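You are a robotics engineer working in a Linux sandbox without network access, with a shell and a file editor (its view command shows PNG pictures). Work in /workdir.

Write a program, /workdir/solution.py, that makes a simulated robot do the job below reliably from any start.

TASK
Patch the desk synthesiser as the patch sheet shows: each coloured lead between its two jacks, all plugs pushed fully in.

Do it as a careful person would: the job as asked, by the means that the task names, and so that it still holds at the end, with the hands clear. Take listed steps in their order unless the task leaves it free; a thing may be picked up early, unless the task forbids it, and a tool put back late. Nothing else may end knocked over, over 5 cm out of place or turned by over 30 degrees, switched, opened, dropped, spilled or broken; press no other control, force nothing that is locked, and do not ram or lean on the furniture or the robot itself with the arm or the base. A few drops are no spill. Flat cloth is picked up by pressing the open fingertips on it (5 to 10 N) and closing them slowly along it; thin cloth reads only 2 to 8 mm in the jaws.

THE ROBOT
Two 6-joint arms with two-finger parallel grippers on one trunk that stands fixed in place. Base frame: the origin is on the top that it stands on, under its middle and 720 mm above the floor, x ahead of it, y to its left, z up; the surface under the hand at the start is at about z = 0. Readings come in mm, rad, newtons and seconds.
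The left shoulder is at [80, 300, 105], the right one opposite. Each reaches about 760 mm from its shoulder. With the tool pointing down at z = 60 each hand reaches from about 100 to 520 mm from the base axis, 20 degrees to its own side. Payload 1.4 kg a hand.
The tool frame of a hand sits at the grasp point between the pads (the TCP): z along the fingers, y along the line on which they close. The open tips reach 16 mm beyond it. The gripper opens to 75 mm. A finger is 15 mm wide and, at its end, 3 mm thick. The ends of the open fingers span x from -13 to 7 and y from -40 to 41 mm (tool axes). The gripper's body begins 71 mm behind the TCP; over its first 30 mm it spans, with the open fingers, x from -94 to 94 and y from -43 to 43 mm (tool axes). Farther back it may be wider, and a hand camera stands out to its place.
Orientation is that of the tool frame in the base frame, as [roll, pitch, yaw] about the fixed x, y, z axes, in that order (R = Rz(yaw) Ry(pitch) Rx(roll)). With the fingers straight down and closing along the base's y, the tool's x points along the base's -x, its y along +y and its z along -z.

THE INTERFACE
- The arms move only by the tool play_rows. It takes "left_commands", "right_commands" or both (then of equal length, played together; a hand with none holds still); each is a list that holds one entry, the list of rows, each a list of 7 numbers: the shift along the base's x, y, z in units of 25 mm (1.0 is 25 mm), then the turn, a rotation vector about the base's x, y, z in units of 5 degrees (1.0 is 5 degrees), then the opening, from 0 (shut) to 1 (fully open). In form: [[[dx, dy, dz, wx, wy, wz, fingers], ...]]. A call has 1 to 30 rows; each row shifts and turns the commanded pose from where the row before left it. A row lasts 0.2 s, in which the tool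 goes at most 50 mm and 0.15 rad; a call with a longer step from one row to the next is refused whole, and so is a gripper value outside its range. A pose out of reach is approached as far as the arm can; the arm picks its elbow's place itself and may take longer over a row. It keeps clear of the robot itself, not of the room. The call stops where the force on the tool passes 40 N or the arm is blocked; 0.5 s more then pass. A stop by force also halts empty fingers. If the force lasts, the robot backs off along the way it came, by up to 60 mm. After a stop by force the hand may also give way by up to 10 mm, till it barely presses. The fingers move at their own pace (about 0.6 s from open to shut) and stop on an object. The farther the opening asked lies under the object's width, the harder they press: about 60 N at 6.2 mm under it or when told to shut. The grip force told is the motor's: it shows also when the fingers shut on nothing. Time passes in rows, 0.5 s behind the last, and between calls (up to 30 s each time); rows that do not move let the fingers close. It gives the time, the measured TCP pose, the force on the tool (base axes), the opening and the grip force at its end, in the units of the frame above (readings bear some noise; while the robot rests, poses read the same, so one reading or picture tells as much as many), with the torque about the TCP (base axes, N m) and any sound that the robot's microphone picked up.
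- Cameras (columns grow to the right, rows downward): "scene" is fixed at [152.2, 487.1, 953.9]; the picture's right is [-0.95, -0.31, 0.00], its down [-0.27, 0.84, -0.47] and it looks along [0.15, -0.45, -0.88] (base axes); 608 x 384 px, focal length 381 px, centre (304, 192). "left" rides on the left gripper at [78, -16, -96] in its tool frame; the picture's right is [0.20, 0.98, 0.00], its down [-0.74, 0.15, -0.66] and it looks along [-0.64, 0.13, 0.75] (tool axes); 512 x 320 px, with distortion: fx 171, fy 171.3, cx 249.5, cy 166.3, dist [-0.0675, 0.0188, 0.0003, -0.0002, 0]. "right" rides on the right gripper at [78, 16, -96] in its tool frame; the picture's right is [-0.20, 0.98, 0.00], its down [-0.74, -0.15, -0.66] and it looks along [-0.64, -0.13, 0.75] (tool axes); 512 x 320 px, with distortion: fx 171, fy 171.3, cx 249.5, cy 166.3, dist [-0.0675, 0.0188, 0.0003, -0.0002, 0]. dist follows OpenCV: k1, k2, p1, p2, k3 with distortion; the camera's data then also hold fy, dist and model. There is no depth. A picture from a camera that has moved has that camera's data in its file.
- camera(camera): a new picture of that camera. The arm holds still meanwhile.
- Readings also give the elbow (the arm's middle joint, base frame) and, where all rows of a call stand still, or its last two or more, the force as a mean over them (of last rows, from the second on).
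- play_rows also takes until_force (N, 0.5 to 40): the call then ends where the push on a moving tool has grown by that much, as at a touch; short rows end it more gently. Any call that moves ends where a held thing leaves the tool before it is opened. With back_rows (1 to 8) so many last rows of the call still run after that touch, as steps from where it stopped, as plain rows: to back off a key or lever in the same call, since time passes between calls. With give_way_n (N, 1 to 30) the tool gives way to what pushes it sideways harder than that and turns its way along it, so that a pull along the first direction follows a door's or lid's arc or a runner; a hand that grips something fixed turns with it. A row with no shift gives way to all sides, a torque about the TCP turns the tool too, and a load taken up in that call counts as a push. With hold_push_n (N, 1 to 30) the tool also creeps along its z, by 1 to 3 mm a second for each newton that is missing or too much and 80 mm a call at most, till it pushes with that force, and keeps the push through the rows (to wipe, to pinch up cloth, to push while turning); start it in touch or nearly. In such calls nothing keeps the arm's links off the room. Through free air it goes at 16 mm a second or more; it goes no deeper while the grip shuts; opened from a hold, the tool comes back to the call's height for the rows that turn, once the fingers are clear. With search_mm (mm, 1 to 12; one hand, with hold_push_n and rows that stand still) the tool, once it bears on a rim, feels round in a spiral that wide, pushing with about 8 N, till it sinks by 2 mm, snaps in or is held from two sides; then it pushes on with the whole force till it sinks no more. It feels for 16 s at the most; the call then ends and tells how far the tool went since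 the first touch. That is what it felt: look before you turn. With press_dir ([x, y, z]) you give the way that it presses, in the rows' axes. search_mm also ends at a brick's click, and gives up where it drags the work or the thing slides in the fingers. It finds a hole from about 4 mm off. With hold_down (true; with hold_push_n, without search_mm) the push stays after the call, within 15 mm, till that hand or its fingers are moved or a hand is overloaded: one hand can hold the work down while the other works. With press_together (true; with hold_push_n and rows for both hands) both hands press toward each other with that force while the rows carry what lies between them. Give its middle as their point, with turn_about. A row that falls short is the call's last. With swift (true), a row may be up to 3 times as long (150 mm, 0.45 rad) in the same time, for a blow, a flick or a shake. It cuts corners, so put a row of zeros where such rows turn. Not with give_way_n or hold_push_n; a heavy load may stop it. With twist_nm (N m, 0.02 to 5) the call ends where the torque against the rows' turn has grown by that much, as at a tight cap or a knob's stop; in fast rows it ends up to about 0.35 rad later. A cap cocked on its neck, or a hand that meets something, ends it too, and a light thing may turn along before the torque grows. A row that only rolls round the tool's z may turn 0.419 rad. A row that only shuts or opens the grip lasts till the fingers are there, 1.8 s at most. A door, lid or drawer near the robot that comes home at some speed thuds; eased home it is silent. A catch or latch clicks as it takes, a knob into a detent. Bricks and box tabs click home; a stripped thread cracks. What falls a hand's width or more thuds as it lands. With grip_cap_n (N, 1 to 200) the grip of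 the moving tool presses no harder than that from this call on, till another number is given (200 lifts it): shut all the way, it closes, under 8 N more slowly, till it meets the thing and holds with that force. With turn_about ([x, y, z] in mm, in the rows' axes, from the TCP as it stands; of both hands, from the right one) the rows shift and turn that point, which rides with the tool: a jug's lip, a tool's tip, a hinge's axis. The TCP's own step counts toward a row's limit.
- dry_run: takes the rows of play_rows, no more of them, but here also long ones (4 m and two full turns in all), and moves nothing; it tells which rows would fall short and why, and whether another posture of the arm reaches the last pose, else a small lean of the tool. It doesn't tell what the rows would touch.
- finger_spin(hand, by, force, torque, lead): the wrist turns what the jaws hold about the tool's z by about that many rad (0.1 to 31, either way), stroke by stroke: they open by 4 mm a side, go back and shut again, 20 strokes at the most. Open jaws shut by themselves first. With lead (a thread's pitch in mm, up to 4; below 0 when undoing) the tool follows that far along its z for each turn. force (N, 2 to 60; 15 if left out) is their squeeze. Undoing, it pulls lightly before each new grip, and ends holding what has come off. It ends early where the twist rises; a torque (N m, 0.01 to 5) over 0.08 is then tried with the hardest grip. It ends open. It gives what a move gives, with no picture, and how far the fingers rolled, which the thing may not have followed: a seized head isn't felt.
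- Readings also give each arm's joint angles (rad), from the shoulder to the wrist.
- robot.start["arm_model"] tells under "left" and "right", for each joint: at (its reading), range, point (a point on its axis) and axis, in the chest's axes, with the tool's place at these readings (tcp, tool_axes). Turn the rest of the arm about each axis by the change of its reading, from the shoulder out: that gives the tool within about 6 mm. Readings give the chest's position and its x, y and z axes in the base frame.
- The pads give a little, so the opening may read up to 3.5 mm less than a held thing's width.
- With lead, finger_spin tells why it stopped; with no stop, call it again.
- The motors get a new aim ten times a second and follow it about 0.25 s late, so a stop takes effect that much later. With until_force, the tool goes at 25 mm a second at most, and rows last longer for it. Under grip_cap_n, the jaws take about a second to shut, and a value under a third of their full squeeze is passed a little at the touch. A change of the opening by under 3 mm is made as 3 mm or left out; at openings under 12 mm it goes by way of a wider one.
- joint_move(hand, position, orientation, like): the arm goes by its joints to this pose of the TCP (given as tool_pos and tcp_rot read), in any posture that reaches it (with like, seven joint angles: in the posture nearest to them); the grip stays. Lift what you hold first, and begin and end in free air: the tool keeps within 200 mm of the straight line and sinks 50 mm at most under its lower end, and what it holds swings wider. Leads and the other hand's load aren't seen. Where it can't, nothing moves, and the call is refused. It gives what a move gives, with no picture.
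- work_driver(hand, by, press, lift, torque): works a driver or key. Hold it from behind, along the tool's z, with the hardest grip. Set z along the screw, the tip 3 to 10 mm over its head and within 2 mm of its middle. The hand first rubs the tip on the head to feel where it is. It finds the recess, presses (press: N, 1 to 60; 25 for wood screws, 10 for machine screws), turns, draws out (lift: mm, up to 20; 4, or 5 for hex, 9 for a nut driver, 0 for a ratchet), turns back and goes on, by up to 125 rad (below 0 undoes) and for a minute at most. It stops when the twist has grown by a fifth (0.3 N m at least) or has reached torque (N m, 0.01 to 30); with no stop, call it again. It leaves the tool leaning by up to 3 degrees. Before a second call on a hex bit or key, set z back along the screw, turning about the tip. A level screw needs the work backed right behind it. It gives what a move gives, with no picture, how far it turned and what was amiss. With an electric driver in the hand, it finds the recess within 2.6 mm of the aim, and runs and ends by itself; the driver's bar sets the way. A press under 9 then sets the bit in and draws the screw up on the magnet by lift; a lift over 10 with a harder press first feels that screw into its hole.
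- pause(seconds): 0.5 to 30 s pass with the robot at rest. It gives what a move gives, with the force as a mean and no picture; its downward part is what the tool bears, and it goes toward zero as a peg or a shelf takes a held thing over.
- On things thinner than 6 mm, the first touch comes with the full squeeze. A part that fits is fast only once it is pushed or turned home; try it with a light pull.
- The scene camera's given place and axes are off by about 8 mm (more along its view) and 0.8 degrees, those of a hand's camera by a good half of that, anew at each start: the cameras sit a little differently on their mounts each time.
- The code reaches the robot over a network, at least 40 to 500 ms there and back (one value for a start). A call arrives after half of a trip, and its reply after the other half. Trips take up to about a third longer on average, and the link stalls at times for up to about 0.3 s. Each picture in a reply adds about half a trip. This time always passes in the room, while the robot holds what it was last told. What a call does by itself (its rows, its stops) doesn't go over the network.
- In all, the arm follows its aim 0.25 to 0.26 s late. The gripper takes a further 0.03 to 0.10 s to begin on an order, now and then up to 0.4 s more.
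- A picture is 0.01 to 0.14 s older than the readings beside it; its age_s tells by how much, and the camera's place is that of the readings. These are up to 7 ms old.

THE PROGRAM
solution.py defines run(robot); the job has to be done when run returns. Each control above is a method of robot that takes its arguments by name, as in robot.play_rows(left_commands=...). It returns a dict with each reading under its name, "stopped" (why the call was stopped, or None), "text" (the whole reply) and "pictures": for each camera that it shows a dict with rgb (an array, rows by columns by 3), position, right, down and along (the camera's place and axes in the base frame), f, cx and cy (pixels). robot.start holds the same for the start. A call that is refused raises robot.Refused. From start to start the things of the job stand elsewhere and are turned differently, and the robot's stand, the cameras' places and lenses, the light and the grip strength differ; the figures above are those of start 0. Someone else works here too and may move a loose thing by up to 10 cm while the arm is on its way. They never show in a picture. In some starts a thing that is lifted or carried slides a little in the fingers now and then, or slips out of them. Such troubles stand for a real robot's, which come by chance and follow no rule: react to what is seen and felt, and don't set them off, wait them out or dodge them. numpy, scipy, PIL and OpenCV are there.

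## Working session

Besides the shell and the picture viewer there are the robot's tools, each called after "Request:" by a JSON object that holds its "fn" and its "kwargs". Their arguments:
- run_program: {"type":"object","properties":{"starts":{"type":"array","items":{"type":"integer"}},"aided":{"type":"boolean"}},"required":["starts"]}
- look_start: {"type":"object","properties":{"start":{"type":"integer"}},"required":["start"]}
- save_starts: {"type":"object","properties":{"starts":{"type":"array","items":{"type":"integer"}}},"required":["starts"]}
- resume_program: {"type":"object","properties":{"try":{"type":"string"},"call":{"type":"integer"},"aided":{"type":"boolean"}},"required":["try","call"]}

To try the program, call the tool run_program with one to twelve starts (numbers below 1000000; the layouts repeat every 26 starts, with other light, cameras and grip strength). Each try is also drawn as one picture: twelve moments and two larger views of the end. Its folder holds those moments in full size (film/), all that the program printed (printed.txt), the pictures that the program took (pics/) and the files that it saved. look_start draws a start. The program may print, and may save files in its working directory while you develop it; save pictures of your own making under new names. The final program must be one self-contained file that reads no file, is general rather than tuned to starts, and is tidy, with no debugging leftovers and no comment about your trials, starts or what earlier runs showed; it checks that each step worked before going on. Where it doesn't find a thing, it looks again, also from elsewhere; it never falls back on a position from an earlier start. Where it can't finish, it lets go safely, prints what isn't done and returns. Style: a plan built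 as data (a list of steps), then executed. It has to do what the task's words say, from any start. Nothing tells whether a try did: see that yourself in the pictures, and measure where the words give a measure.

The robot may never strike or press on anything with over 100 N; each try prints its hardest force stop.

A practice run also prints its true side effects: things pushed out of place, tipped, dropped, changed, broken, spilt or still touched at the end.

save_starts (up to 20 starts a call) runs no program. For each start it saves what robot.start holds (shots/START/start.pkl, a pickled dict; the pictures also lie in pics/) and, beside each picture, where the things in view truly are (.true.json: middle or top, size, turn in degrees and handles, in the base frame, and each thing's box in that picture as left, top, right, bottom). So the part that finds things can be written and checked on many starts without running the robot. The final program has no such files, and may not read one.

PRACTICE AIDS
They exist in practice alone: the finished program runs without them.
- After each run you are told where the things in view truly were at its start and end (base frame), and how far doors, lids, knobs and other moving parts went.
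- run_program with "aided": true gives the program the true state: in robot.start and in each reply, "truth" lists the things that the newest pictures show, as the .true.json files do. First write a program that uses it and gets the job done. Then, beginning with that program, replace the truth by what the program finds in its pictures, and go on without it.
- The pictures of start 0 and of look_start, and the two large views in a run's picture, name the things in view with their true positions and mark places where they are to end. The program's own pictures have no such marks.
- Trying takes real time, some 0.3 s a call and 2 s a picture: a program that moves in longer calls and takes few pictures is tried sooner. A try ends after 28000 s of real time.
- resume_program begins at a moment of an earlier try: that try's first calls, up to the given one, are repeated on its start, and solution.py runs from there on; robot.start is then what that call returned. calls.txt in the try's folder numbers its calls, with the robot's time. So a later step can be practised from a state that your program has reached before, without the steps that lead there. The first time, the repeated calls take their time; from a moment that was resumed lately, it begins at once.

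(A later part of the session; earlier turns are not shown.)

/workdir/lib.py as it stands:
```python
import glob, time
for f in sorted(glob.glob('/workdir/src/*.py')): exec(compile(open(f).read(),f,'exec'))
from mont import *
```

Request:
{"fn": "run_program", "kwargs": {"starts": [7,22,10,17,19,20,25,0,4,8,13,16], "aided": true}}

```text
start 7: the program ran to its end; ended at 1703 s after 778 calls; force stops 2, the hardest at 40 N; side effects: none; picture: runs/020_start7/film.png
truly, at the start (base frame, mm): red patch lead middle [206.0, 460.0, 3.0]; red plug middle [329.0, 475.0, 6.0], turned -92.0 degrees; red plug middle [328.0, 435.0, 6.0], turned -92.0 degrees; yellow patch lead middle [322.0, -218.0, 3.0]; yellow plug middle [428.0, -154.0, 6.0], turned -68.0 degrees; yellow plug middle [443.0, -191.0, 6.0], turned -68.0 degrees; blue patch lead middle [319.0, 357.0, 3.0]; blue plug middle [429.0, 416.0, 6.0], turned -71.0 degrees; blue plug middle [442.0, 378.0, 6.0], turned -71.0 degrees; green patch lead middle [345.0, -326.0, 3.0]; green plug middle [448.0, -257.0, 6.0], turned -65.0 degrees; green plug middle [464.0, -293.0, 6.0], turned -65.0 degrees; orange patch lead middle [376.0, -403.0, 3.0]; orange plug middle [488.0, -348.0, 6.0], turned -73.0 degrees; orange plug middle [499.0, -386.0, 6.0], turned -73.0 degrees; desk synthesiser middle [351.0, 106.0, 36.0], turned -87.0 degrees
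truly, at the end (base frame, mm): red patch lead middle [150.0, 240.0, 14.0]; red plug middle [268.0, 213.0, 30.0], turned -87.0 degrees; red plug middle [264.0, 277.0, 30.0], turned -86.0 degrees; yellow patch lead middle [183.0, 127.0, 15.0]; yellow plug middle [280.0, 22.0, 30.0], turned -87.0 degrees; yellow plug middle [266.0, 245.0, 30.0], turned -86.0 degrees; blue patch lead middle [168.0, 248.0, 10.0]; blue plug middle [270.0, 181.0, 30.0], turned -87.0 degrees; blue plug middle [278.0, 323.0, 6.0], turned -60.0 degrees; green patch lead middle [168.0, -5.0, 14.0]; green plug middle [284.0, -42.0, 30.0], turned -87.0 degrees; green plug middle [278.0, 53.0, 30.0], turned -86.0 degrees; orange patch lead middle [169.0, -54.0, 14.0]; orange plug middle [286.0, -74.0, 30.0], turned -87.0 degrees; orange plug middle [282.0, -11.0, 30.0], turned -86.0 degrees; ball grille middle [263.0, -760.0, 143.0], turned -90.0 degrees
red lead into SEQUENCER PITCH: the right arm was stopped: stopped in row 16 (right hand): the force on the tool passed its limit at 40 N (the readings are from after the stop); the commanded pose is now the measured one
blue lead into FILTER IN: no hand can take the blue plug
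blue lead into FILTER IN: no hand can take the blue plug
blue lead into FILTER IN: no hand can take the blue plug
blue lead into FILTER IN: the left arm was stopped: stopped in row 16 (left hand): the force on the tool passed its limit at 40 N (the readings are from after the stop); the commanded pose is now the measured one
blue lead into FILTER IN: something is in the left fingers' way
blue lead into FILTER IN: something is in the left fingers' way
blue lead into FILTER IN: something is in the left fingers' way
blue lead into FILTER IN: something is in the left fingers' way
blue lead into FILTER IN: something is in the left fingers' way
Not done: blue lead into FILTER IN
calls 779 real 2329 s cpu 177

start 22: the program ran to its end; ended at 697 s after 313 calls; force stops 1, the hardest at 40 N; side effects: none; picture: runs/020_start22/film.png
truly, at the start (base frame, mm): red patch lead middle [253.0, 369.0, 4.0]; red plug middle [376.0, 388.0, 6.0], turned -88.0 degrees; red plug middle [374.0, 351.0, 6.0], turned -100.0 degrees; yellow patch lead middle [320.0, -283.0, 3.0]; yellow plug middle [443.0, -268.0, 6.0], turned -92.0 degrees; yellow plug middle [442.0, -308.0, 6.0], turned -92.0 degrees; blue patch lead middle [295.0, 351.0, 4.0]; blue plug middle [407.0, 292.0, 6.0], turned -126.0 degrees; blue plug middle [380.0, 264.0, 6.0], turned -128.0 degrees; green patch lead middle [196.0, -380.0, 3.0]; green plug middle [315.0, -345.0, 6.0], turned -83.0 degrees; green plug middle [320.0, -385.0, 6.0], turned -83.0 degrees; orange patch lead middle [167.0, -451.0, 3.0]; orange plug middle [289.0, -430.0, 6.0], turned -90.0 degrees; orange plug middle [290.0, -470.0, 6.0], turned -90.0 degrees; diffuser block middle [350.0, 523.0, 53.0], turned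 -90.0 degrees
truly, at the end (base frame, mm): red patch lead middle [197.0, 147.0, 15.0]; red plug middle [315.0, 114.0, 30.0], turned -89.0 degrees; red plug middle [313.0, 178.0, 30.0], turned -89.0 degrees; yellow patch lead middle [226.0, 32.0, 15.0]; yellow plug middle [319.0, -78.0, 30.0], turned -89.0 degrees; yellow plug middle [314.0, 146.0, 30.0], turned -88.0 degrees; blue patch lead middle [201.0, 54.0, 12.0]; blue plug middle [317.0, 18.0, 30.0], turned -89.0 degrees; blue plug middle [315.0, 82.0, 30.0], turned -88.0 degrees; green patch lead middle [206.0, -99.0, 15.0]; green plug middle [321.0, -142.0, 30.0], turned -89.0 degrees; green plug middle [318.0, -46.0, 30.0], turned -88.0 degrees; orange patch lead middle [205.0, -149.0, 15.0]; orange plug middle [321.0, -174.0, 30.0], turned -89.0 degrees; orange plug middle [320.0, -110.0, 30.0], turned -89.0 degrees; diffuser block middle [198.0, 523.0, 15.0], turned -89.0 degrees
red lead into SEQUENCER PITCH: the left arm was stopped: stopped in row 6 (left hand): the force on the tool passed its limit at 40 N (the readings are from after the stop); the commanded pose is now the measured one
The synthesiser is patched.
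calls 314 real 1315 s cpu 50

start 10: the program ran to its end; ended at 1808 s after 966 calls; force stops 0; side effects: none; picture: runs/020_start10/film.png
truly, at the start (base frame, mm): red patch lead middle [426.0, 441.0, 3.0]; red plug middle [530.0, 503.0, 6.0], turned -69.0 degrees; red plug middle [544.0, 466.0, 6.0], turned -69.0 degrees; yellow patch lead middle [400.0, -270.0, 6.0]; yellow plug middle [494.0, -190.0, 6.0], turned -60.0 degrees; yellow plug middle [514.0, -224.0, 6.0], turned -60.0 degrees; blue patch lead middle [219.0, 427.0, 3.0]; blue plug middle [341.0, 407.0, 6.0], turned -109.0 degrees; blue plug middle [328.0, 369.0, 6.0], turned -109.0 degrees; green patch lead middle [260.0, -184.0, 3.0]; green plug middle [377.0, -227.0, 6.0], turned -120.0 degrees; green plug middle [357.0, -262.0, 6.0], turned -120.0 degrees; orange patch lead middle [344.0, -395.0, 3.0]; orange plug middle [465.0, -368.0, 6.0], turned -87.0 degrees; orange plug middle [467.0, -408.0, 6.0], turned -87.0 degrees; desk synthesiser middle [409.0, 102.0, 36.0], turned -100.0 degrees
truly, at the end (base frame, mm): red patch lead middle [292.0, 322.0, 22.0]; red plug middle [352.0, 226.0, 30.0], turned -101.0 degrees; red plug middle [363.0, 289.0, 30.0], turned -100.0 degrees; yellow patch lead middle [254.0, 165.0, 18.0]; yellow plug middle [317.0, 37.0, 30.0], turned -102.0 degrees; yellow plug middle [357.0, 257.0, 30.0], turned -100.0 degrees; blue patch lead middle [214.0, 206.0, 8.0]; blue plug middle [335.0, 131.0, 30.0], turned -101.0 degrees; blue plug middle [245.0, 349.0, 6.0], turned -15.0 degrees; green patch lead middle [151.0, -15.0, 5.0]; green plug middle [275.0, 65.0, 9.0], turned -63.0 degrees; green plug middle [220.0, -142.0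, 6.0], turned -140.0 degrees; orange patch lead middle [224.0, 4.0, 19.0]; orange plug middle [299.0, -57.0, 30.0], turned -101.0 degrees; orange plug middle [311.0, 6.0, 30.0], turned -101.0 degrees; ball grille middle [313.0, -760.0, 143.0], turned -90.0 degrees
blue lead into OSCILLATOR RAMP: the fingers closed to 22.1 mm, not on the blue plug
blue lead into OSCILLATOR RAMP: no blue plug was found
blue lead into OSCILLATOR RAMP: no blue plug was found
green lead into AMPLIFIER IN: the fingers closed to 22.1 mm, not on the green plug
green lead into AMPLIFIER IN: the fingers closed to 21.6 mm, not on the green plug
green lead into AMPLIFIER IN: the green plug didn't go into AMPLIFIER IN
green lead into FILTER OUT: the left arm fell short of [288.  74. 105.]
green lead into FILTER OUT: something is in the left fingers' way
green lead into FILTER OUT: the fingers closed to 1.7 mm, not on the green plug
green lead into AMPLIFIER IN: the left arm fell short of [199. 101.  24.]
green lead into AMPLIFIER IN: the green cord doesn't lie as thought
green lead into AMPLIFIER IN: the left arm fell short of [187. 102.  25.]
green lead into FILTER OUT: the green plug didn't go into FILTER OUT
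green lead into FILTER OUT: the green plug didn't go into FILTER OUT
green lead into FILTER OUT: the green plug didn't go into FILTER OUT
Not done: blue lead into OSCILLATOR RAMP; green lead into AMPLIFIER IN; green lead into FILTER OUT
calls 967 real 2529 s cpu 148

start 17: the program ran to its end; ended at 598 s after 300 calls; force stops 0; side effects: none; picture: runs/020_start17/film.png
truly, at the start (base frame, mm): red patch lead middle [413.0, 390.0, 3.0]; red plug middle [537.0, 397.0, 6.0], turned -96.0 degrees; red plug middle [533.0, 357.0, 6.0], turned -96.0 degrees; yellow patch lead middle [376.0, -317.0, 3.0]; yellow plug middle [489.0, -292.0, 6.0], turned -72.0 degrees; yellow plug middle [502.0, -330.0, 6.0], turned -72.0 degrees; blue patch lead middle [260.0, 340.0, 3.0]; blue plug middle [370.0, 284.0, 6.0], turned -126.0 degrees; blue plug middle [347.0, 252.0, 6.0], turned -126.0 degrees; green patch lead middle [212.0, -331.0, 3.0]; green plug middle [335.0, -342.0, 6.0], turned -104.0 degrees; green plug middle [326.0, -381.0, 6.0], turned -104.0 degrees; orange patch lead middle [374.0, -477.0, 3.0]; orange plug middle [468.0, -396.0, 6.0], turned -59.0 degrees; orange plug middle [489.0, -430.0, 6.0], turned -59.0 degrees; diffuser block middle [400.0, 523.0, 53.0], turned -90.0 degrees
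truly, at the end (base frame, mm): red patch lead middle [212.0, 120.0, 15.0]; red plug middle [332.0, 94.0, 30.0], turned -84.0 degrees; red plug middle [325.0, 158.0, 30.0], turned -83.0 degrees; yellow patch lead middle [244.0, -3.0, 22.0]; yellow plug middle [353.0, -97.0, 30.0], turned -84.0 degrees; yellow plug middle [328.0, 126.0, 30.0], turned -83.0 degrees; blue patch lead middle [222.0, 20.0, 15.0]; blue plug middle [343.0, -1.0, 30.0], turned -84.0 degrees; blue plug middle [335.0, 62.0, 30.0], turned -83.0 degrees; green patch lead middle [243.0, -127.0, 14.0]; green plug middle [360.0, -160.0, 30.0], turned -84.0 degrees; green plug middle [350.0, -65.0, 30.0], turned -83.0 degrees; orange patch lead middle [244.0, -172.0, 14.0]; orange plug middle [363.0, -192.0, 30.0], turned -84.0 degrees; orange plug middle [357.0, -129.0, 30.0], turned -83.0 degrees; diffuser block middle [248.0, 523.0, 15.0], turned -89.0 degrees
The synthesiser is patched.
calls 301 real 1246 s cpu 48

start 19: the program ran to its end; ended at 631 s after 308 calls; force stops 0; side effects: none; picture: runs/020_start19/film.png
truly, at the start (base frame, mm): red patch lead middle [207.0, 344.0, 3.0]; red plug middle [323.0, 389.0, 6.0], turned -78.0 degrees; red plug middle [331.0, 349.0, 6.0], turned -78.0 degrees; yellow patch lead middle [353.0, -310.0, 3.0]; yellow plug middle [455.0, -240.0, 6.0], turned -65.0 degrees; yellow plug middle [472.0, -276.0, 6.0], turned -65.0 degrees; blue patch lead middle [285.0, 302.0, 3.0]; blue plug middle [411.0, 312.0, 6.0], turned -109.0 degrees; blue plug middle [398.0, 274.0, 6.0], turned -109.0 degrees; green patch lead middle [392.0, -408.0, 3.0]; green plug middle [504.0, -354.0, 6.0], turned -73.0 degrees; green plug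 middle [515.0, -392.0, 6.0], turned -73.0 degrees; orange patch lead middle [318.0, -446.0, 4.0]; orange plug middle [433.0, -402.0, 6.0], turned -79.0 degrees; orange plug middle [442.0, -441.0, 6.0], turned -78.0 degrees; diffuser block middle [400.0, 523.0, 53.0], turned -90.0 degrees
truly, at the end (base frame, mm): red patch lead middle [248.0, 170.0, 15.0]; red plug middle [363.0, 128.0, 30.0], turned -93.0 degrees; red plug middle [366.0, 191.0, 30.0], turned -93.0 degrees; yellow patch lead middle [268.0, 52.0, 16.0]; yellow plug middle [353.0, -64.0, 30.0], turned -94.0 degrees; yellow plug middle [364.0, 159.0, 30.0], turned -92.0 degrees; blue patch lead middle [244.0, 78.0, 14.0]; blue plug middle [358.0, 32.0, 30.0], turned -93.0 degrees; blue plug middle [361.0, 96.0, 30.0], turned -93.0 degrees; green patch lead middle [241.0, -87.0, 12.0]; green plug middle [350.0, -128.0, 30.0], turned -93.0 degrees; green plug middle [355.0, -32.0, 30.0], turned -92.0 degrees; orange patch lead middle [230.0, -133.0, 14.0]; orange plug middle [351.0, -96.0, 30.0], turned -93.0 degrees; orange plug middle [348.0, -160.0, 30.0], turned -93.0 degrees; diffuser block middle [324.0, 523.0, 28.0], turned -94.0 degrees
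The synthesiser is patched.
calls 309 real 1271 s cpu 51

start 20: the program ran to its end; ended at 1087 s after 531 calls; force stops 0; side effects: none; picture: runs/020_start20/film.png
truly, at the start (base frame, mm): red patch lead middle [364.0, 282.0, 3.0]; red plug middle [486.0, 301.0, 6.0], turned -90.0 degrees; red plug middle [486.0, 261.0, 6.0], turned -90.0 degrees; yellow patch lead middle [391.0, -285.0, 3.0]; yellow plug middle [510.0, -265.0, 6.0], turned -84.0 degrees; yellow plug middle [515.0, -304.0, 6.0], turned -84.0 degrees; blue patch lead middle [159.0, 196.0, 3.0]; blue plug middle [244.0, 287.0, 6.0], turned -52.0 degrees; blue plug middle [268.0, 255.0, 6.0], turned -52.0 degrees; green patch lead middle [276.0, -324.0, 3.0]; green plug middle [389.0, -274.0, 6.0], turned -75.0 degrees; green plug middle [399.0, -312.0, 6.0], turned -75.0 degrees; orange patch lead middle [188.0, -464.0, 3.0]; orange plug middle [302.0, -417.0, 6.0], turned -77.0 degrees; orange plug middle [311.0, -456.0, 6.0], turned -77.0 degrees; new capsule middle [283.0, -715.0, 27.0], turned -90.0 degrees
truly, at the end (base frame, mm): red patch lead middle [183.0, 122.0, 12.0]; red plug middle [298.0, 94.0, 30.0], turned -90.0 degrees; red plug middle [298.0, 158.0, 30.0], turned -90.0 degrees; yellow patch lead middle [207.0, 15.0, 15.0]; yellow plug middle [296.0, -98.0, 30.0], turned -91.0 degrees; yellow plug middle [298.0, 126.0, 30.0], turned -90.0 degrees; blue patch lead middle [181.0, 27.0, 21.0]; blue plug middle [298.0, 62.0, 30.0], turned -90.0 degrees; blue plug middle [297.0, -2.0, 30.0], turned -90.0 degrees; green patch lead middle [182.0, -116.0, 17.0]; green plug middle [295.0, -162.0, 30.0], turned -91.0 degrees; green plug middle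 [297.0, -66.0, 30.0], turned -90.0 degrees; orange patch lead middle [179.0, -160.0, 13.0]; orange plug middle [294.0, -194.0, 30.0], turned -91.0 degrees; orange plug middle [295.0, -130.0, 30.0], turned -90.0 degrees; diffuser block middle [284.0, 616.0, 40.0], turned -85.0 degrees
blue lead into OSCILLATOR RAMP: the left arm fell short of [260. 568.  71.]
blue lead into OSCILLATOR RAMP: the left arm was stopped: left hand out of reach, approached as far as the arm can
The synthesiser is patched.
calls 532 real 1615 s cpu 82

start 25: the program ran to its end; ended at 705 s after 380 calls; force stops 0; side effects: none; picture: runs/020_start25/film.png
truly, at the start (base frame, mm): red patch lead middle [413.0, 368.0, 3.0]; red plug middle [535.0, 350.0, 6.0], turned -108.0 degrees; red plug middle [523.0, 311.0, 6.0], turned -108.0 degrees; yellow patch lead middle [274.0, -323.0, 3.0]; yellow plug middle [396.0, -301.0, 6.0], turned -89.0 degrees; yellow plug middle [397.0, -341.0, 6.0], turned -89.0 degrees; blue patch lead middle [333.0, 225.0, 3.0]; blue plug middle [443.0, 281.0, 6.0], turned -72.0 degrees; blue plug middle [455.0, 243.0, 6.0], turned -72.0 degrees; green patch lead middle [401.0, -479.0, 3.0]; green plug middle [507.0, -414.0, 6.0], turned -68.0 degrees; green plug middle [522.0, -452.0, 6.0], turned -68.0 degrees; orange patch lead middle [242.0, -538.0, 3.0]; orange plug middle [345.0, -469.0, 6.0], turned -65.0 degrees; orange plug middle [362.0, -505.0, 6.0], turned -65.0 degrees; diffuser block middle [400.0, 473.0, 53.0], turned -90.0 degrees
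truly, at the end (base frame, mm): red patch lead middle [249.0, 132.0, 15.0]; red plug middle [356.0, 73.0, 30.0], turned -101.0 degrees; red plug middle [368.0, 135.0, 30.0], turned -101.0 degrees; yellow patch lead middle [253.0, 11.0, 15.0]; yellow plug middle [320.0, -116.0, 30.0], turned -102.0 degrees; yellow plug middle [362.0, 104.0, 30.0], turned -101.0 degrees; blue patch lead middle [230.0, 36.0, 16.0]; blue plug middle [338.0, -22.0, 30.0], turned -101.0 degrees; blue plug middle [350.0, 41.0, 30.0], turned -101.0 degrees; green patch lead middle [206.0, -123.0, 17.0]; green plug middle [308.0, -179.0, 30.0], turned -101.0 degrees; green plug middle [326.0, -85.0, 30.0], turned -100.0 degrees; orange patch lead middle [189.0, -161.0, 13.0]; orange plug middle [314.0, -147.0, 30.0], turned -101.0 degrees; orange plug middle [302.0, -210.0, 30.0], turned -101.0 degrees; diffuser block middle [324.0, 473.0, 28.0], turned -94.0 degrees
orange lead into AMPLIFIER LEVEL: the orange cord doesn't lie as thought
The synthesiser is patched.
calls 381 real 1317 s cpu 77

start 0: the program ran to its end; ended at 636 s after 317 calls; force stops 0; side effects: none; picture: runs/020_start0/film.png
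truly, at the start (base frame, mm): red patch lead middle [404.0, 390.0, 3.0]; red plug middle [526.0, 368.0, 6.0], turned -109.0 degrees; red plug middle [513.0, 330.0, 6.0], turned -109.0 degrees; yellow patch lead middle [208.0, -318.0, 3.0]; yellow plug middle [323.0, -272.0, 6.0], turned -77.0 degrees; yellow plug middle [332.0, -311.0, 6.0], turned -77.0 degrees; blue patch lead middle [254.0, 314.0, 3.0]; blue plug middle [377.0, 295.0, 6.0], turned -108.0 degrees; blue plug middle [364.0, 257.0, 6.0], turned -108.0 degrees; green patch lead middle [388.0, -374.0, 3.0]; green plug middle [483.0, -293.0, 6.0], turned -59.0 degrees; green plug middle [503.0, -327.0, 6.0], turned -59.0 degrees; orange patch lead middle [345.0, -401.0, 4.0]; orange plug middle [469.0, -415.0, 6.0], turned -127.0 degrees; orange plug middle [446.0, -447.0, 6.0], turned -127.0 degrees; diffuser block middle [400.0, 523.0, 53.0], turned -90.0 degrees
truly, at the end (base frame, mm): red patch lead middle [232.0, 157.0, 14.0]; red plug middle [347.0, 113.0, 30.0], turned -93.0 degrees; red plug middle [349.0, 176.0, 30.0], turned -92.0 degrees; yellow patch lead middle [253.0, 36.0, 16.0]; yellow plug middle [339.0, -79.0, 30.0], turned -93.0 degrees; yellow plug middle [348.0, 144.0, 30.0], turned -92.0 degrees; blue patch lead middle [229.0, 58.0, 13.0]; blue plug middle [343.0, 17.0, 30.0], turned -93.0 degrees; blue plug middle [346.0, 80.0, 30.0], turned -92.0 degrees; green patch lead middle [225.0, -93.0, 14.0]; green plug middle [337.0, -143.0, 30.0], turned -93.0 degrees; green plug middle [340.0, -47.0, 30.0], turned -92.0 degrees; orange patch lead middle [222.0, -145.0, 15.0]; orange plug middle [335.0, -175.0, 30.0], turned -92.0 degrees; orange plug middle [338.0, -111.0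, 30.0], turned -92.0 degrees; diffuser block middle [324.0, 523.0, 28.0], turned -94.0 degrees
The synthesiser is patched.
calls 318 real 1285 s cpu 50

start 4: the program ran to its end; ended at 620 s after 309 calls; force stops 0; side effects: none; picture: runs/020_start4/film.png
truly, at the start (base frame, mm): red patch lead middle [342.0, 352.0, 3.0]; red plug middle [454.0, 406.0, 6.0], turned -73.0 degrees; red plug middle [466.0, 368.0, 6.0], turned -73.0 degrees; yellow patch lead middle [299.0, -230.0, 3.0]; yellow plug middle [423.0, -225.0, 6.0], turned -97.0 degrees; yellow plug middle [418.0, -264.0, 6.0], turned -97.0 degrees; blue patch lead middle [220.0, 275.0, 3.0]; blue plug middle [339.0, 312.0, 6.0], turned -82.0 degrees; blue plug middle [344.0, 272.0, 6.0], turned -82.0 degrees; green patch lead middle [380.0, -344.0, 3.0]; green plug middle [499.0, -379.0, 6.0], turned -115.0 degrees; green plug middle [482.0, -415.0, 6.0], turned -115.0 degrees; orange patch lead middle [271.0, -396.0, 3.0]; orange plug middle [395.0, -406.0, 6.0], turned -104.0 degrees; orange plug middle [385.0, -444.0, 6.0], turned -104.0 degrees; diffuser block middle [350.0, 523.0, 53.0], turned -90.0 degrees
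truly, at the end (base frame, mm): red patch lead middle [198.0, 164.0, 15.0]; red plug middle [314.0, 127.0, 30.0], turned -91.0 degrees; red plug middle [315.0, 191.0, 30.0], turned -90.0 degrees; yellow patch lead middle [234.0, 48.0, 17.0]; yellow plug middle [314.0, 159.0, 30.0], turned -90.0 degrees; yellow plug middle [312.0, -65.0, 30.0], turned -91.0 degrees; blue patch lead middle [197.0, 68.0, 15.0]; blue plug middle [313.0, 31.0, 30.0], turned -91.0 degrees; blue plug middle [314.0, 95.0, 30.0], turned -91.0 degrees; green patch lead middle [198.0, -83.0, 17.0]; green plug middle [312.0, -129.0, 30.0], turned -91.0 degrees; green plug middle [313.0, -33.0, 30.0], turned -90.0 degrees; orange patch lead middle [196.0, -130.0, 13.0]; orange plug middle [311.0, -161.0, 30.0], turned -91.0 degrees; orange plug middle [312.0, -97.0, 30.0], turned -90.0 degrees; diffuser block middle [198.0, 523.0, 15.0], turned -89.0 degrees
The synthesiser is patched.
calls 310 real 1251 s cpu 48

start 8: the program ran to its end; ended at 1000 s after 546 calls; force stops 1, the hardest at 45 N; side effects: none; picture: runs/020_start8/film.png
truly, at the start (base frame, mm): red patch lead middle [395.0, 375.0, 3.0]; red plug middle [517.0, 356.0, 6.0], turned -89.0 degrees; yellow patch lead middle [210.0, -281.0, 3.0]; yellow plug middle [331.0, -258.0, 6.0], turned -89.0 degrees; yellow plug middle [332.0, -298.0, 6.0], turned -89.0 degrees; blue patch lead middle [269.0, 298.0, 3.0]; blue plug middle [392.0, 316.0, 6.0], turned -91.0 degrees; blue plug middle [391.0, 276.0, 6.0], turned -91.0 degrees; green patch lead middle [401.0, -237.0, 3.0]; green plug middle [522.0, -267.0, 6.0], turned -113.0 degrees; green plug middle [506.0, -304.0, 6.0], turned -113.0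 degrees; orange patch lead middle [252.0, -444.0, 3.0]; orange plug middle [371.0, -410.0, 6.0], turned -83.0 degrees; orange plug middle [376.0, -450.0, 6.0], turned -83.0 degrees; diffuser block middle [400.0, 523.0, 53.0], turned -90.0 degrees; diffuser block middle [324.0, 523.0, 28.0], turned -94.0 degrees
truly, at the end (base frame, mm): red patch lead middle [228.0, 60.0, 14.0]; red plug middle [350.0, 52.0, 30.0], turned -76.0 degrees; red plug middle [334.0, 113.0, 30.0], turned -76.0 degrees; yellow patch lead middle [282.0, -47.0, 14.0]; yellow plug middle [396.0, -135.0, 30.0], turned -76.0 degrees; yellow plug middle [342.0, 82.0, 30.0], turned -76.0 degrees; blue patch lead middle [251.0, -35.0, 14.0]; blue plug middle [373.0, -42.0, 30.0], turned -76.0 degrees; blue plug middle [358.0, 20.0, 30.0], turned -76.0 degrees; green patch lead middle [372.0, -178.0, 16.0]; green plug middle [388.0, -104.0, 30.0], turned -76.0 degrees; green plug middle [410.0, -197.0, 30.0], turned -76.0 degrees; orange patch lead middle [304.0, -242.0, 17.0]; orange plug middle [418.0, -228.0, 30.0], turned -76.0 degrees; orange plug middle [402.0, -167.0, 30.0], turned -76.0 degrees; diffuser block middle [248.0, 523.0, 15.0], turned -89.0 degrees
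green lead into FILTER OUT: the right arm fell short of [312. -41. 105.]
green lead into FILTER OUT: the right arm fell short of [ 167. -192.   26.]
green lead into FILTER OUT: the right arm was stopped: stopped in row 8 (right hand): the force on the tool passed its limit at 45 N (the readings are from after the stop); the commanded pose is now the measured one
orange lead into AMPLIFIER LEVEL: the orange plug didn't go into AMPLIFIER LEVEL
green lead into FILTER OUT: the right arm fell short of [ 260. -326.  105.]
The synthesiser is patched.
calls 547 real 2179 s cpu 81

start 13: the program ran to its end; ended at 617 s after 330 calls; force stops 0; side effects: none; picture: runs/020_start13/film.png
truly, at the start (base frame, mm): red patch lead middle [358.0, 406.0, 3.0]; red plug middle [476.0, 368.0, 6.0], turned -117.0 degrees; red plug middle [458.0, 332.0, 6.0], turned -117.0 degrees; yellow patch lead middle [255.0, -247.0, 3.0]; yellow plug middle [378.0, -257.0, 6.0], turned -104.0 degrees; yellow plug middle [369.0, -295.0, 6.0], turned -104.0 degrees; blue patch lead middle [201.0, 272.0, 3.0]; blue plug middle [324.0, 287.0, 6.0], turned -93.0 degrees; blue plug middle [323.0, 247.0, 6.0], turned -93.0 degrees; green patch lead middle [321.0, -360.0, 3.0]; green plug middle [444.0, -341.0, 6.0], turned -90.0 degrees; green plug middle [444.0, -381.0, 6.0], turned -90.0 degrees; orange patch lead middle [173.0, -474.0, 3.0]; orange plug middle [295.0, -456.0, 6.0], turned -91.0 degrees; orange plug middle [295.0, -496.0, 6.0], turned -91.0 degrees; diffuser block middle [350.0, 523.0, 53.0], turned -90.0 degrees
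truly, at the end (base frame, mm): red patch lead middle [157.0, 147.0, 13.0]; red plug middle [273.0, 110.0, 30.0], turned -90.0 degrees; red plug middle [273.0, 174.0, 30.0], turned -90.0 degrees; yellow patch lead middle [188.0, 28.0, 20.0]; yellow plug middle [273.0, 141.0, 30.0], turned -90.0 degrees; yellow plug middle [272.0, -82.0, 30.0], turned -91.0 degrees; blue patch lead middle [157.0, 51.0, 15.0]; blue plug middle [273.0, 14.0, 30.0], turned -90.0 degrees; blue plug middle [273.0, 78.0, 30.0], turned -90.0 degrees; green patch lead middle [161.0, -92.0, 15.0]; green plug middle [273.0, -146.0, 30.0], turned -90.0 degrees; green plug middle [273.0, -50.0, 30.0], turned -90.0 degrees; orange patch lead middle [157.0, -135.0, 15.0]; orange plug middle [273.0, -178.0, 30.0], turned -90.0 degrees; orange plug middle [272.0, -114.0, 30.0], turned -90.0 degrees; diffuser block middle [274.0, 599.0, 40.0], turned -87.0 degrees
yellow lead into SEQUENCER GATE: the right arm was stopped: right hand out of reach, approached as far as the arm can
yellow lead into SEQUENCER GATE: no hand can take the yellow plug
yellow lead into SEQUENCER GATE: no hand can take the yellow plug
The synthesiser is patched.
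calls 331 real 1188 s cpu 53

start 16: the program ran to its end; ended at 676 s after 356 calls; force stops 0; side effects: none; picture: runs/020_start16/film.png
truly, at the start (base frame, mm): red patch lead middle [207.0, 321.0, 3.0]; red plug middle [320.0, 372.0, 6.0], turned -75.0 degrees; red plug middle [330.0, 334.0, 6.0], turned -75.0 degrees; yellow patch lead middle [208.0, -265.0, 3.0]; yellow plug middle [332.0, -273.0, 6.0], turned -102.0 degrees; yellow plug middle [322.0, -312.0, 6.0], turned -103.0 degrees; blue patch lead middle [299.0, 263.0, 3.0]; blue plug middle [421.0, 287.0, 6.0], turned -88.0 degrees; blue plug middle [422.0, 247.0, 6.0], turned -88.0 degrees; green patch lead middle [344.0, -285.0, 3.0]; green plug middle [462.0, -324.0, 6.0], turned -117.0 degrees; green plug middle [444.0, -359.0, 6.0], turned -117.0 degrees; orange patch lead middle [300.0, -410.0, 3.0]; orange plug middle [419.0, -446.0, 6.0], turned -116.0 degrees; orange plug middle [401.0, -482.0, 6.0], turned -116.0 degrees; diffuser block middle [400.0, 523.0, 53.0], turned -90.0 degrees
truly, at the end (base frame, mm): red patch lead middle [227.0, 146.0, 14.0]; red plug middle [341.0, 103.0, 30.0], turned -93.0 degrees; red plug middle [344.0, 167.0, 30.0], turned -92.0 degrees; yellow patch lead middle [239.0, 3.0, 36.0]; yellow plug middle [333.0, -89.0, 30.0], turned -92.0 degrees; yellow plug middle [342.0, 135.0, 30.0], turned -92.0 degrees; blue patch lead middle [222.0, 41.0, 16.0]; blue plug middle [340.0, 71.0, 30.0], turned -92.0 degrees; blue plug middle [338.0, 7.0, 30.0], turned -93.0 degrees; green patch lead middle [235.0, -81.0, 19.0]; green plug middle [331.0, -153.0, 30.0], turned -93.0 degrees; green plug middle [335.0, -57.0, 30.0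], turned -92.0 degrees; orange patch lead middle [244.0, -95.0, 19.0]; orange plug middle [329.0, -185.0, 30.0], turned -93.0 degrees; orange plug middle [332.0, -121.0, 30.0], turned -92.0 degrees; diffuser block middle [248.0, 523.0, 15.0], turned -89.0 degrees
The synthesiser is patched.
calls 357 real 1397 s cpu 54
```

```bash
cd /workdir && wc -l src/*.py && python3 exp/stats.py 020 2>&1 | head -150
```

```text
   13 src/00_head.py
  120 src/10_geometry.py
  140 src/20_panel.py
   29 src/30_fingers.py
  180 src/40_plugs.py
   42 src/45_sheet.py
   61 src/50_chain.py
  193 src/60_arm.py
  168 src/70_bench.py
   92 src/75_insertion.py
  643 src/80_job.py
   48 src/90_run.py
 1729 total
020_start0 plain 0 of which first poke 0
  45 b3L: h(-0.2,-0.1,0.73) SNAP11N p10N 
  69 b5L: h(-0.2,0.1,0.80) SNAP10N p10N 
  89 y8R: h(-0.3,-0.4,0.87) SNAP6N p10N 
  114 y1R: h(0.0,-0.3,0.87) SNAP9N p9N 
  135 g10R: h(0.3,-0.3,0.87) SNAP8N p10N 
  159 g7R: h(0.3,0.2,0.81) p14N [-4.0,1.0,-3.0] p12N [0.9,0.9,-1.5] SNAP9N p11N 
  195 r0L: h(-0.1,0.2,0.84) SNAP7N p11N 
  220 r2L: h(-0.2,0.2,0.84) SNAP6N p11N 
  240 o11R: h(-0.1,-0.3,0.90) p6N(slid5) [12.4,0.3,0.4] p9N(slid4) s11(3.0,0.96) GRIP SNAP10N p11N 
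  280 o9R: h(-0.3,-0.0,0.86) SNAP10N p11N !The synthesiser is patched.!
020_start10 plain 0 of which first poke 0
  56 r0L: h(-1.3,0.1,0.80) SNAP9N p9N 
  79 r2L: h(-1.8,0.3,0.84) SNAP10N p10N 
  100 o11R: h(0.5,-0.1,0.89) SNAP9N p11N 
  129 o9R: h(-0.5,-0.3,0.88) SNAP7N p10N 
  149 b3L: !the fingers closed to 22.1 mm, not on the blue! !no blue plug was found! !no blue plug was found! 
  266 b5L: h(-1.8,0.3,0.77) SNAP12N p13N 
  288 y8R: h(0.2,-0.1,0.85) p11N [-3.3,1.5,-1.5] SNAP8N p10N 
  321 y4R: h(0.1,-0.2,0.89) p11N [-1.1,0.7,-3.2] SNAP8N p10N GRIP h(-0.6,0.0,0.80) SNAP10N p9N 
  381 g10R: 
  386 g10R: 
  422 g10R: 
  459 g10R: 
  489 g10R: !the fingers closed to 22.1 mm, not on the gree! 
  504 g10R: !the fingers closed to 21.6 mm, not on the gree! 
  558 g10R: 
  601 g10R: 
  642 g10R: 
  683 g10R: 
  724 g10R: 
  765 g10L: !the green plug didn't go into AMPLIFIER IN! 
  816 g7R: 
  823 g7L: h(-6.7,0.7,0.75) LAY(-11) 
  847 g7L: !the left arm fell short of [288.  74. 105.]! 
  874 g7L: !something is in the left fingers' way! 
  882 g7L: !the fingers closed to 1.7 mm, not on the green! !the left arm fell short of [199. 101.  24.]! !the green cord doesn't lie as thought! !the left arm fell short of [187. 102.  25.]! !the green plug didn't go into FILTER OUT! !the green plug didn't go into FILTER OUT! !the green plug didn't go into FILTER OUT! !blue lea
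020_start13 plain 0 of which first poke 0
  49 b3L: h(-0.1,0.3,0.89) SNAP8N p10N 
  71 b5L: h(-1.2,0.6,0.88) SNAP8N p9N 
  93 y8R: h(-0.8,-0.3,0.88) SNAP9N p9N !the right arm was stopped: right hand out of r! !no hand can take the yellow plug! !no hand can take the yellow plug! 
  146 g10R: h(0.3,-0.2,0.85) SNAP6N p9N 
  168 g7R: h(-0.3,-0.2,0.85) SNAP9N p9N 
  188 r0L: h(-0.5,0.4,0.86) SNAP6N p11N 
  213 r2L: h(0.3,0.3,0.88) SNAP8N p12N 
  233 o11R: h(-0.7,-0.2,0.87) SNAP7N p11N 
  258 o9R: h(-0.4,-0.2,0.87) SNAP7N p10N 
  294 y1L: h(-0.5,0.5,0.84) SNAP7N p9N !The synthesiser is patched.!
020_start16 plain 0 of which first poke 0
  44 b3L: h(-0.3,0.4,0.87) SNAP10N p8N 
  67 b5L: h(-0.3,0.4,0.82) SNAP10N p11N 
  87 r0L: h(0.5,-0.3,0.79) p9N(slid18) [-4.0,0.2,0.2] p7N [-1.0,-9.6,12.2] p9N [-0.4,-11.4,11.8] p8N [-0.6,-8.3,12.5] p7N [-0.4,-10.5,8.3] LAY(-49) 
  144 r0L: h(-0.5,0.2,0.84) SNAP8N p8N 
  166 r2L: h(-0.0,0.1,0.83) SNAP10N p12N 
  186 g10R: h(0.2,-0.2,0.85) SNAP9N p7N 
  211 g7R: h(0.7,0.4,0.79) p17N [-4.4,1.3,-3.4] SNAP6N p8N 
  241 o11R: h(-0.3,-0.3,0.88) SNAP2N(slid4) p12N 
  263 o9R: h(-0.6,-0.3,0.87) p11N [11.6,0.2,0.1] p12N p7N(slid5) s9(3.2,0.96) GRIP SNAP8N p8N 
  298 y8R: h(0.1,-0.5,0.85) SNAP7N p10N 
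  320 y1R: h(-0.5,-0.3,0.86) SNAP9N p10N !The synthesiser is patched.!
020_start17 plain 0 of which first poke 0
  45 b3L: h(-0.7,0.5,0.90) SNAP10N p10N 
  67 b5L: h(0.2,0.1,0.90) SNAP9N p7N 
  87 g10R: h(0.1,0.1,0.86) SNAP7N p8N 
  112 g7R: h(-0.0,-0.2,0.87) SNAP8N p10N 
  133 o11R: h(-0.6,-0.1,0.89) SNAP6N p10N 
  155 o9R: h(0.1,0.3,0.84) p12N [-2.2,1.4,-3.7] SNAP5N p8N 
  184 y8R: 
  186 y8R: h(-0.4,-0.2,0.90) SNAP8N p10N 
  209 y1R: h(0.2,-0.2,0.90) SNAP8N p9N 
  230 r0L: h(-0.0,0.3,0.92) SNAP7N(slid5) p10N GRIP p7N 
  267 r2L: h(0.1,0.1,0.92) SNAP8N p9N !The synthesiser is patched.!
020_start19 plain 0 of which first poke 0
  45 b3L: h(-0.4,-0.0,0.69) SNAP9N p11N 
  67 b5L: h(-0.3,-0.2,0.86) p13N [-6.0,-0.9,-1.5] p13N [-0.6,-1.9,0.8] SNAP9N p10N 
  101 y8R: h(-0.5,-0.3,0.90) SNAP9N p10N 
  126 y1R: h(1.2,-0.0,0.88) SNAP6N p8N 
  146 r0L: h(0.2,0.3,0.84) SNAP6N p9N 
  172 r2L: h(-0.1,0.5,0.85) SNAP8N p8N 
  192 g10R: h(0.6,-0.0,0.88) p7N [10.5,0.3,-0.8] SNAP6N p11N 
  219 g7R: h(0.4,-0.1,0.88) SNAP8N p11N 
  239 o11R: 
  241 o11R: h(0.5,-0.1,0.90) SNAP6N p9N 
  272 o9R: h(-0.5,-0.2,0.90) SNAP8N p10N !The synthesiser is patched.!
020_start20 plain 0 of which first poke 0
  43 r0L: h(-0.7,0.3,0.85) p13N [-1.6,-0.5,-0.0] SNAP7N p8N 
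  74 r2L: h(-0.6,0.4,0.89) SNAP8N p9N 
  94 y8R: h(-0.3,-0.2,0.88) SNAP10N p11N s8(2.6,0.96) GRIP p7N 
  131 y1R: h(0.7,-0.1,0.86) p9N [9.5,-0.1,-0.7] p10N SNAP9N p11N 
  156 o11R: h(-0.7,-0.2,0.90) SNAP4N(slid5) p10N 
  178 o9R: h(0.2,-0.2,0.88) SNAP7N p10N 
  198 b3L: 
  203 b3L: 
  245 b3L: !the left arm fell short of [260. 568.  71.]! 
  288 b3L: 
  309 b3L: 
  350 b3L: 
  393 b3L: !the left arm was stopped: left hand out of rea! 
  426 b3L: h(-2.3,0.7,0.88) SNAP13N p13N 
  450 b5L: h(-0.1,0.6,0.88) SNAP9N p10N 
  470 g10R: h(0.1,-0.0,0.88) SNAP7N(slid4) p11N 
  495 g7R: h(-0.5,-0.2,0.87) SNAP10N p9N !The synthesiser is patched.!
020_start22 plain 0 of which first poke 0
  44 b3L: h(-0.7,0.5,0.89) SNAP10N p11N 
  66 b5L: h(-0.3,0.1,0.89) p12N [10.2,-0.1,0.7] p11N p11N GRIP SNAP7N p10N 
  101 y8R: h(0.5,-0.1,0.87) SNAP8N p8N 
  129 y1R: h(-0.2,-0.2,0.88) SNAP8N p10N 
  149 g10R: h(0.5,-0.1,0.84) SNAP8N p8N 
  171 g7R: h(-0.5,-0.2,0.87) SNAP7N p9N 
  191 r0L: 
  196 r0L: 
  204 r0L: !the left arm was stopped: stopped in row 6 (le! 
  209 r0L: h(-0.0,-0.0,0.84) SNAP7N(slid4) p9N 
  231 r2L: h(-0.1,0.7,0.85) SNAP9N p10N 
  252 o11R: h(-0.2,-0.2,0.86) SNAP6N p10N 
  277 o9R: h(-0.0,-0.0,0.88) SNAP8N p10N !The synthesiser is patched.!
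020_start25 plain 0 of which first poke 0
  44 y8R: h(-0.4,-0.2,0.80) SNAP8N p9N 
  69 y1R: h(-1.5,0.2,0.81) SNAP9N p10N 
  91 b3L: h(-1.5,0.3,0.81) SNAP9N p10N 
  116 b5L: h(-1.9,0.2,0.76) SNAP10N p10N 
  136 r0L: h(-2.3,0.4,0.81) SNAP8N(slid5) p11N 
  159 r2L: h(-2.2,0.5,0.84) SNAP10N p8N 
  180 g10R: h(-0.5,-0.1,0.79) SNAP11N(slid4) p10N 
  207 g7R: h(-1.6,-0.4,0.81) SNAP11N p12N 
  227 o11R: 
  229 o11R: !the orange cord doesn't lie as thought! 
  318 o11R: h(-0.8,-0.3,0.78) SNAP8N(slid2) p12N 
  342 o9R: h(1.7,-0.6,0.81) SNAP6N p9N !The synthesiser is patched.!
020_start4 plain 0 of which first poke 0
  45 y8R: h(0.8,0.0,0.86) SNAP8N p11N 
  71 y1R: h(1.1,-0.2,0.83) p6N [10.8,0.2,-1.9] p9N p11N s1(6.3,0.96) GRIP SNAP5N p9N 
  110 r0L: h(-0.1,0.3,0.83) SNAP8N p11N 
  132 r2L: h(0.1,0.1,0.83) SNAP9N p8N 
  152 o11R: h(-0.2,-0.2,0.87) SNAP7N p12N 
  177 o9R: h(-0.2,0.2,0.84) p13N(slid2) [-3.1,0.9,-1.4] SNAP7N p9N 
  206 g10R: h(0.8,-0.0,0.86) SNAP7N p10N 
  228 g7R: h(0.9,-0.1,0.86) SNAP7N p10N 
  248 b3L: h(0.7,0.1,0.85) SNAP7N p8N 
  273 b5L: h(-1.4,0.4,0.82) SNAP12N p12N !The synthesiser is patched.!
020_start7 plain 0 of which first poke 0
  45 y8R: h(-0.9,0.0,0.86) p13N [-5.1,0.8,-0.5] SNAP7N p12N 
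  76 y1R: h(-0.2,-0.1,0.81) SNAP8N p9N 
  96 r4L: h(0.5,0.3,0.89) p12N [-1.4,0.2,-1.7] SNAP8N p10N GRIP h(-0.7,-0.2,0.81) !the right arm was stopped: stopped in row 16 (! 
  178 r2L: h(0.3,0.2,0.84) SNAP7N p9N 
  199 b3L: h(0.7,-0.5,0.83) p14N [-4.3,-0.9,-4.8] SNAP5N p9N !no hand can take the blue plug! !no hand can take the blue plug! !no hand can take the blue plug! 
  256 g10R: h(0.1,-0.3,0.85) SNAP9N(slid2) p13N 
  281 g7R: h(-0.5,-0.1,0.87) SNAP8N p10N 
  302 o11R: h(0.9,-0.2,0.88) SNAP6N(slid4) p10N 
  328 o9R: h(0.2,-0.1,0.88) SNAP10N p10N 
```

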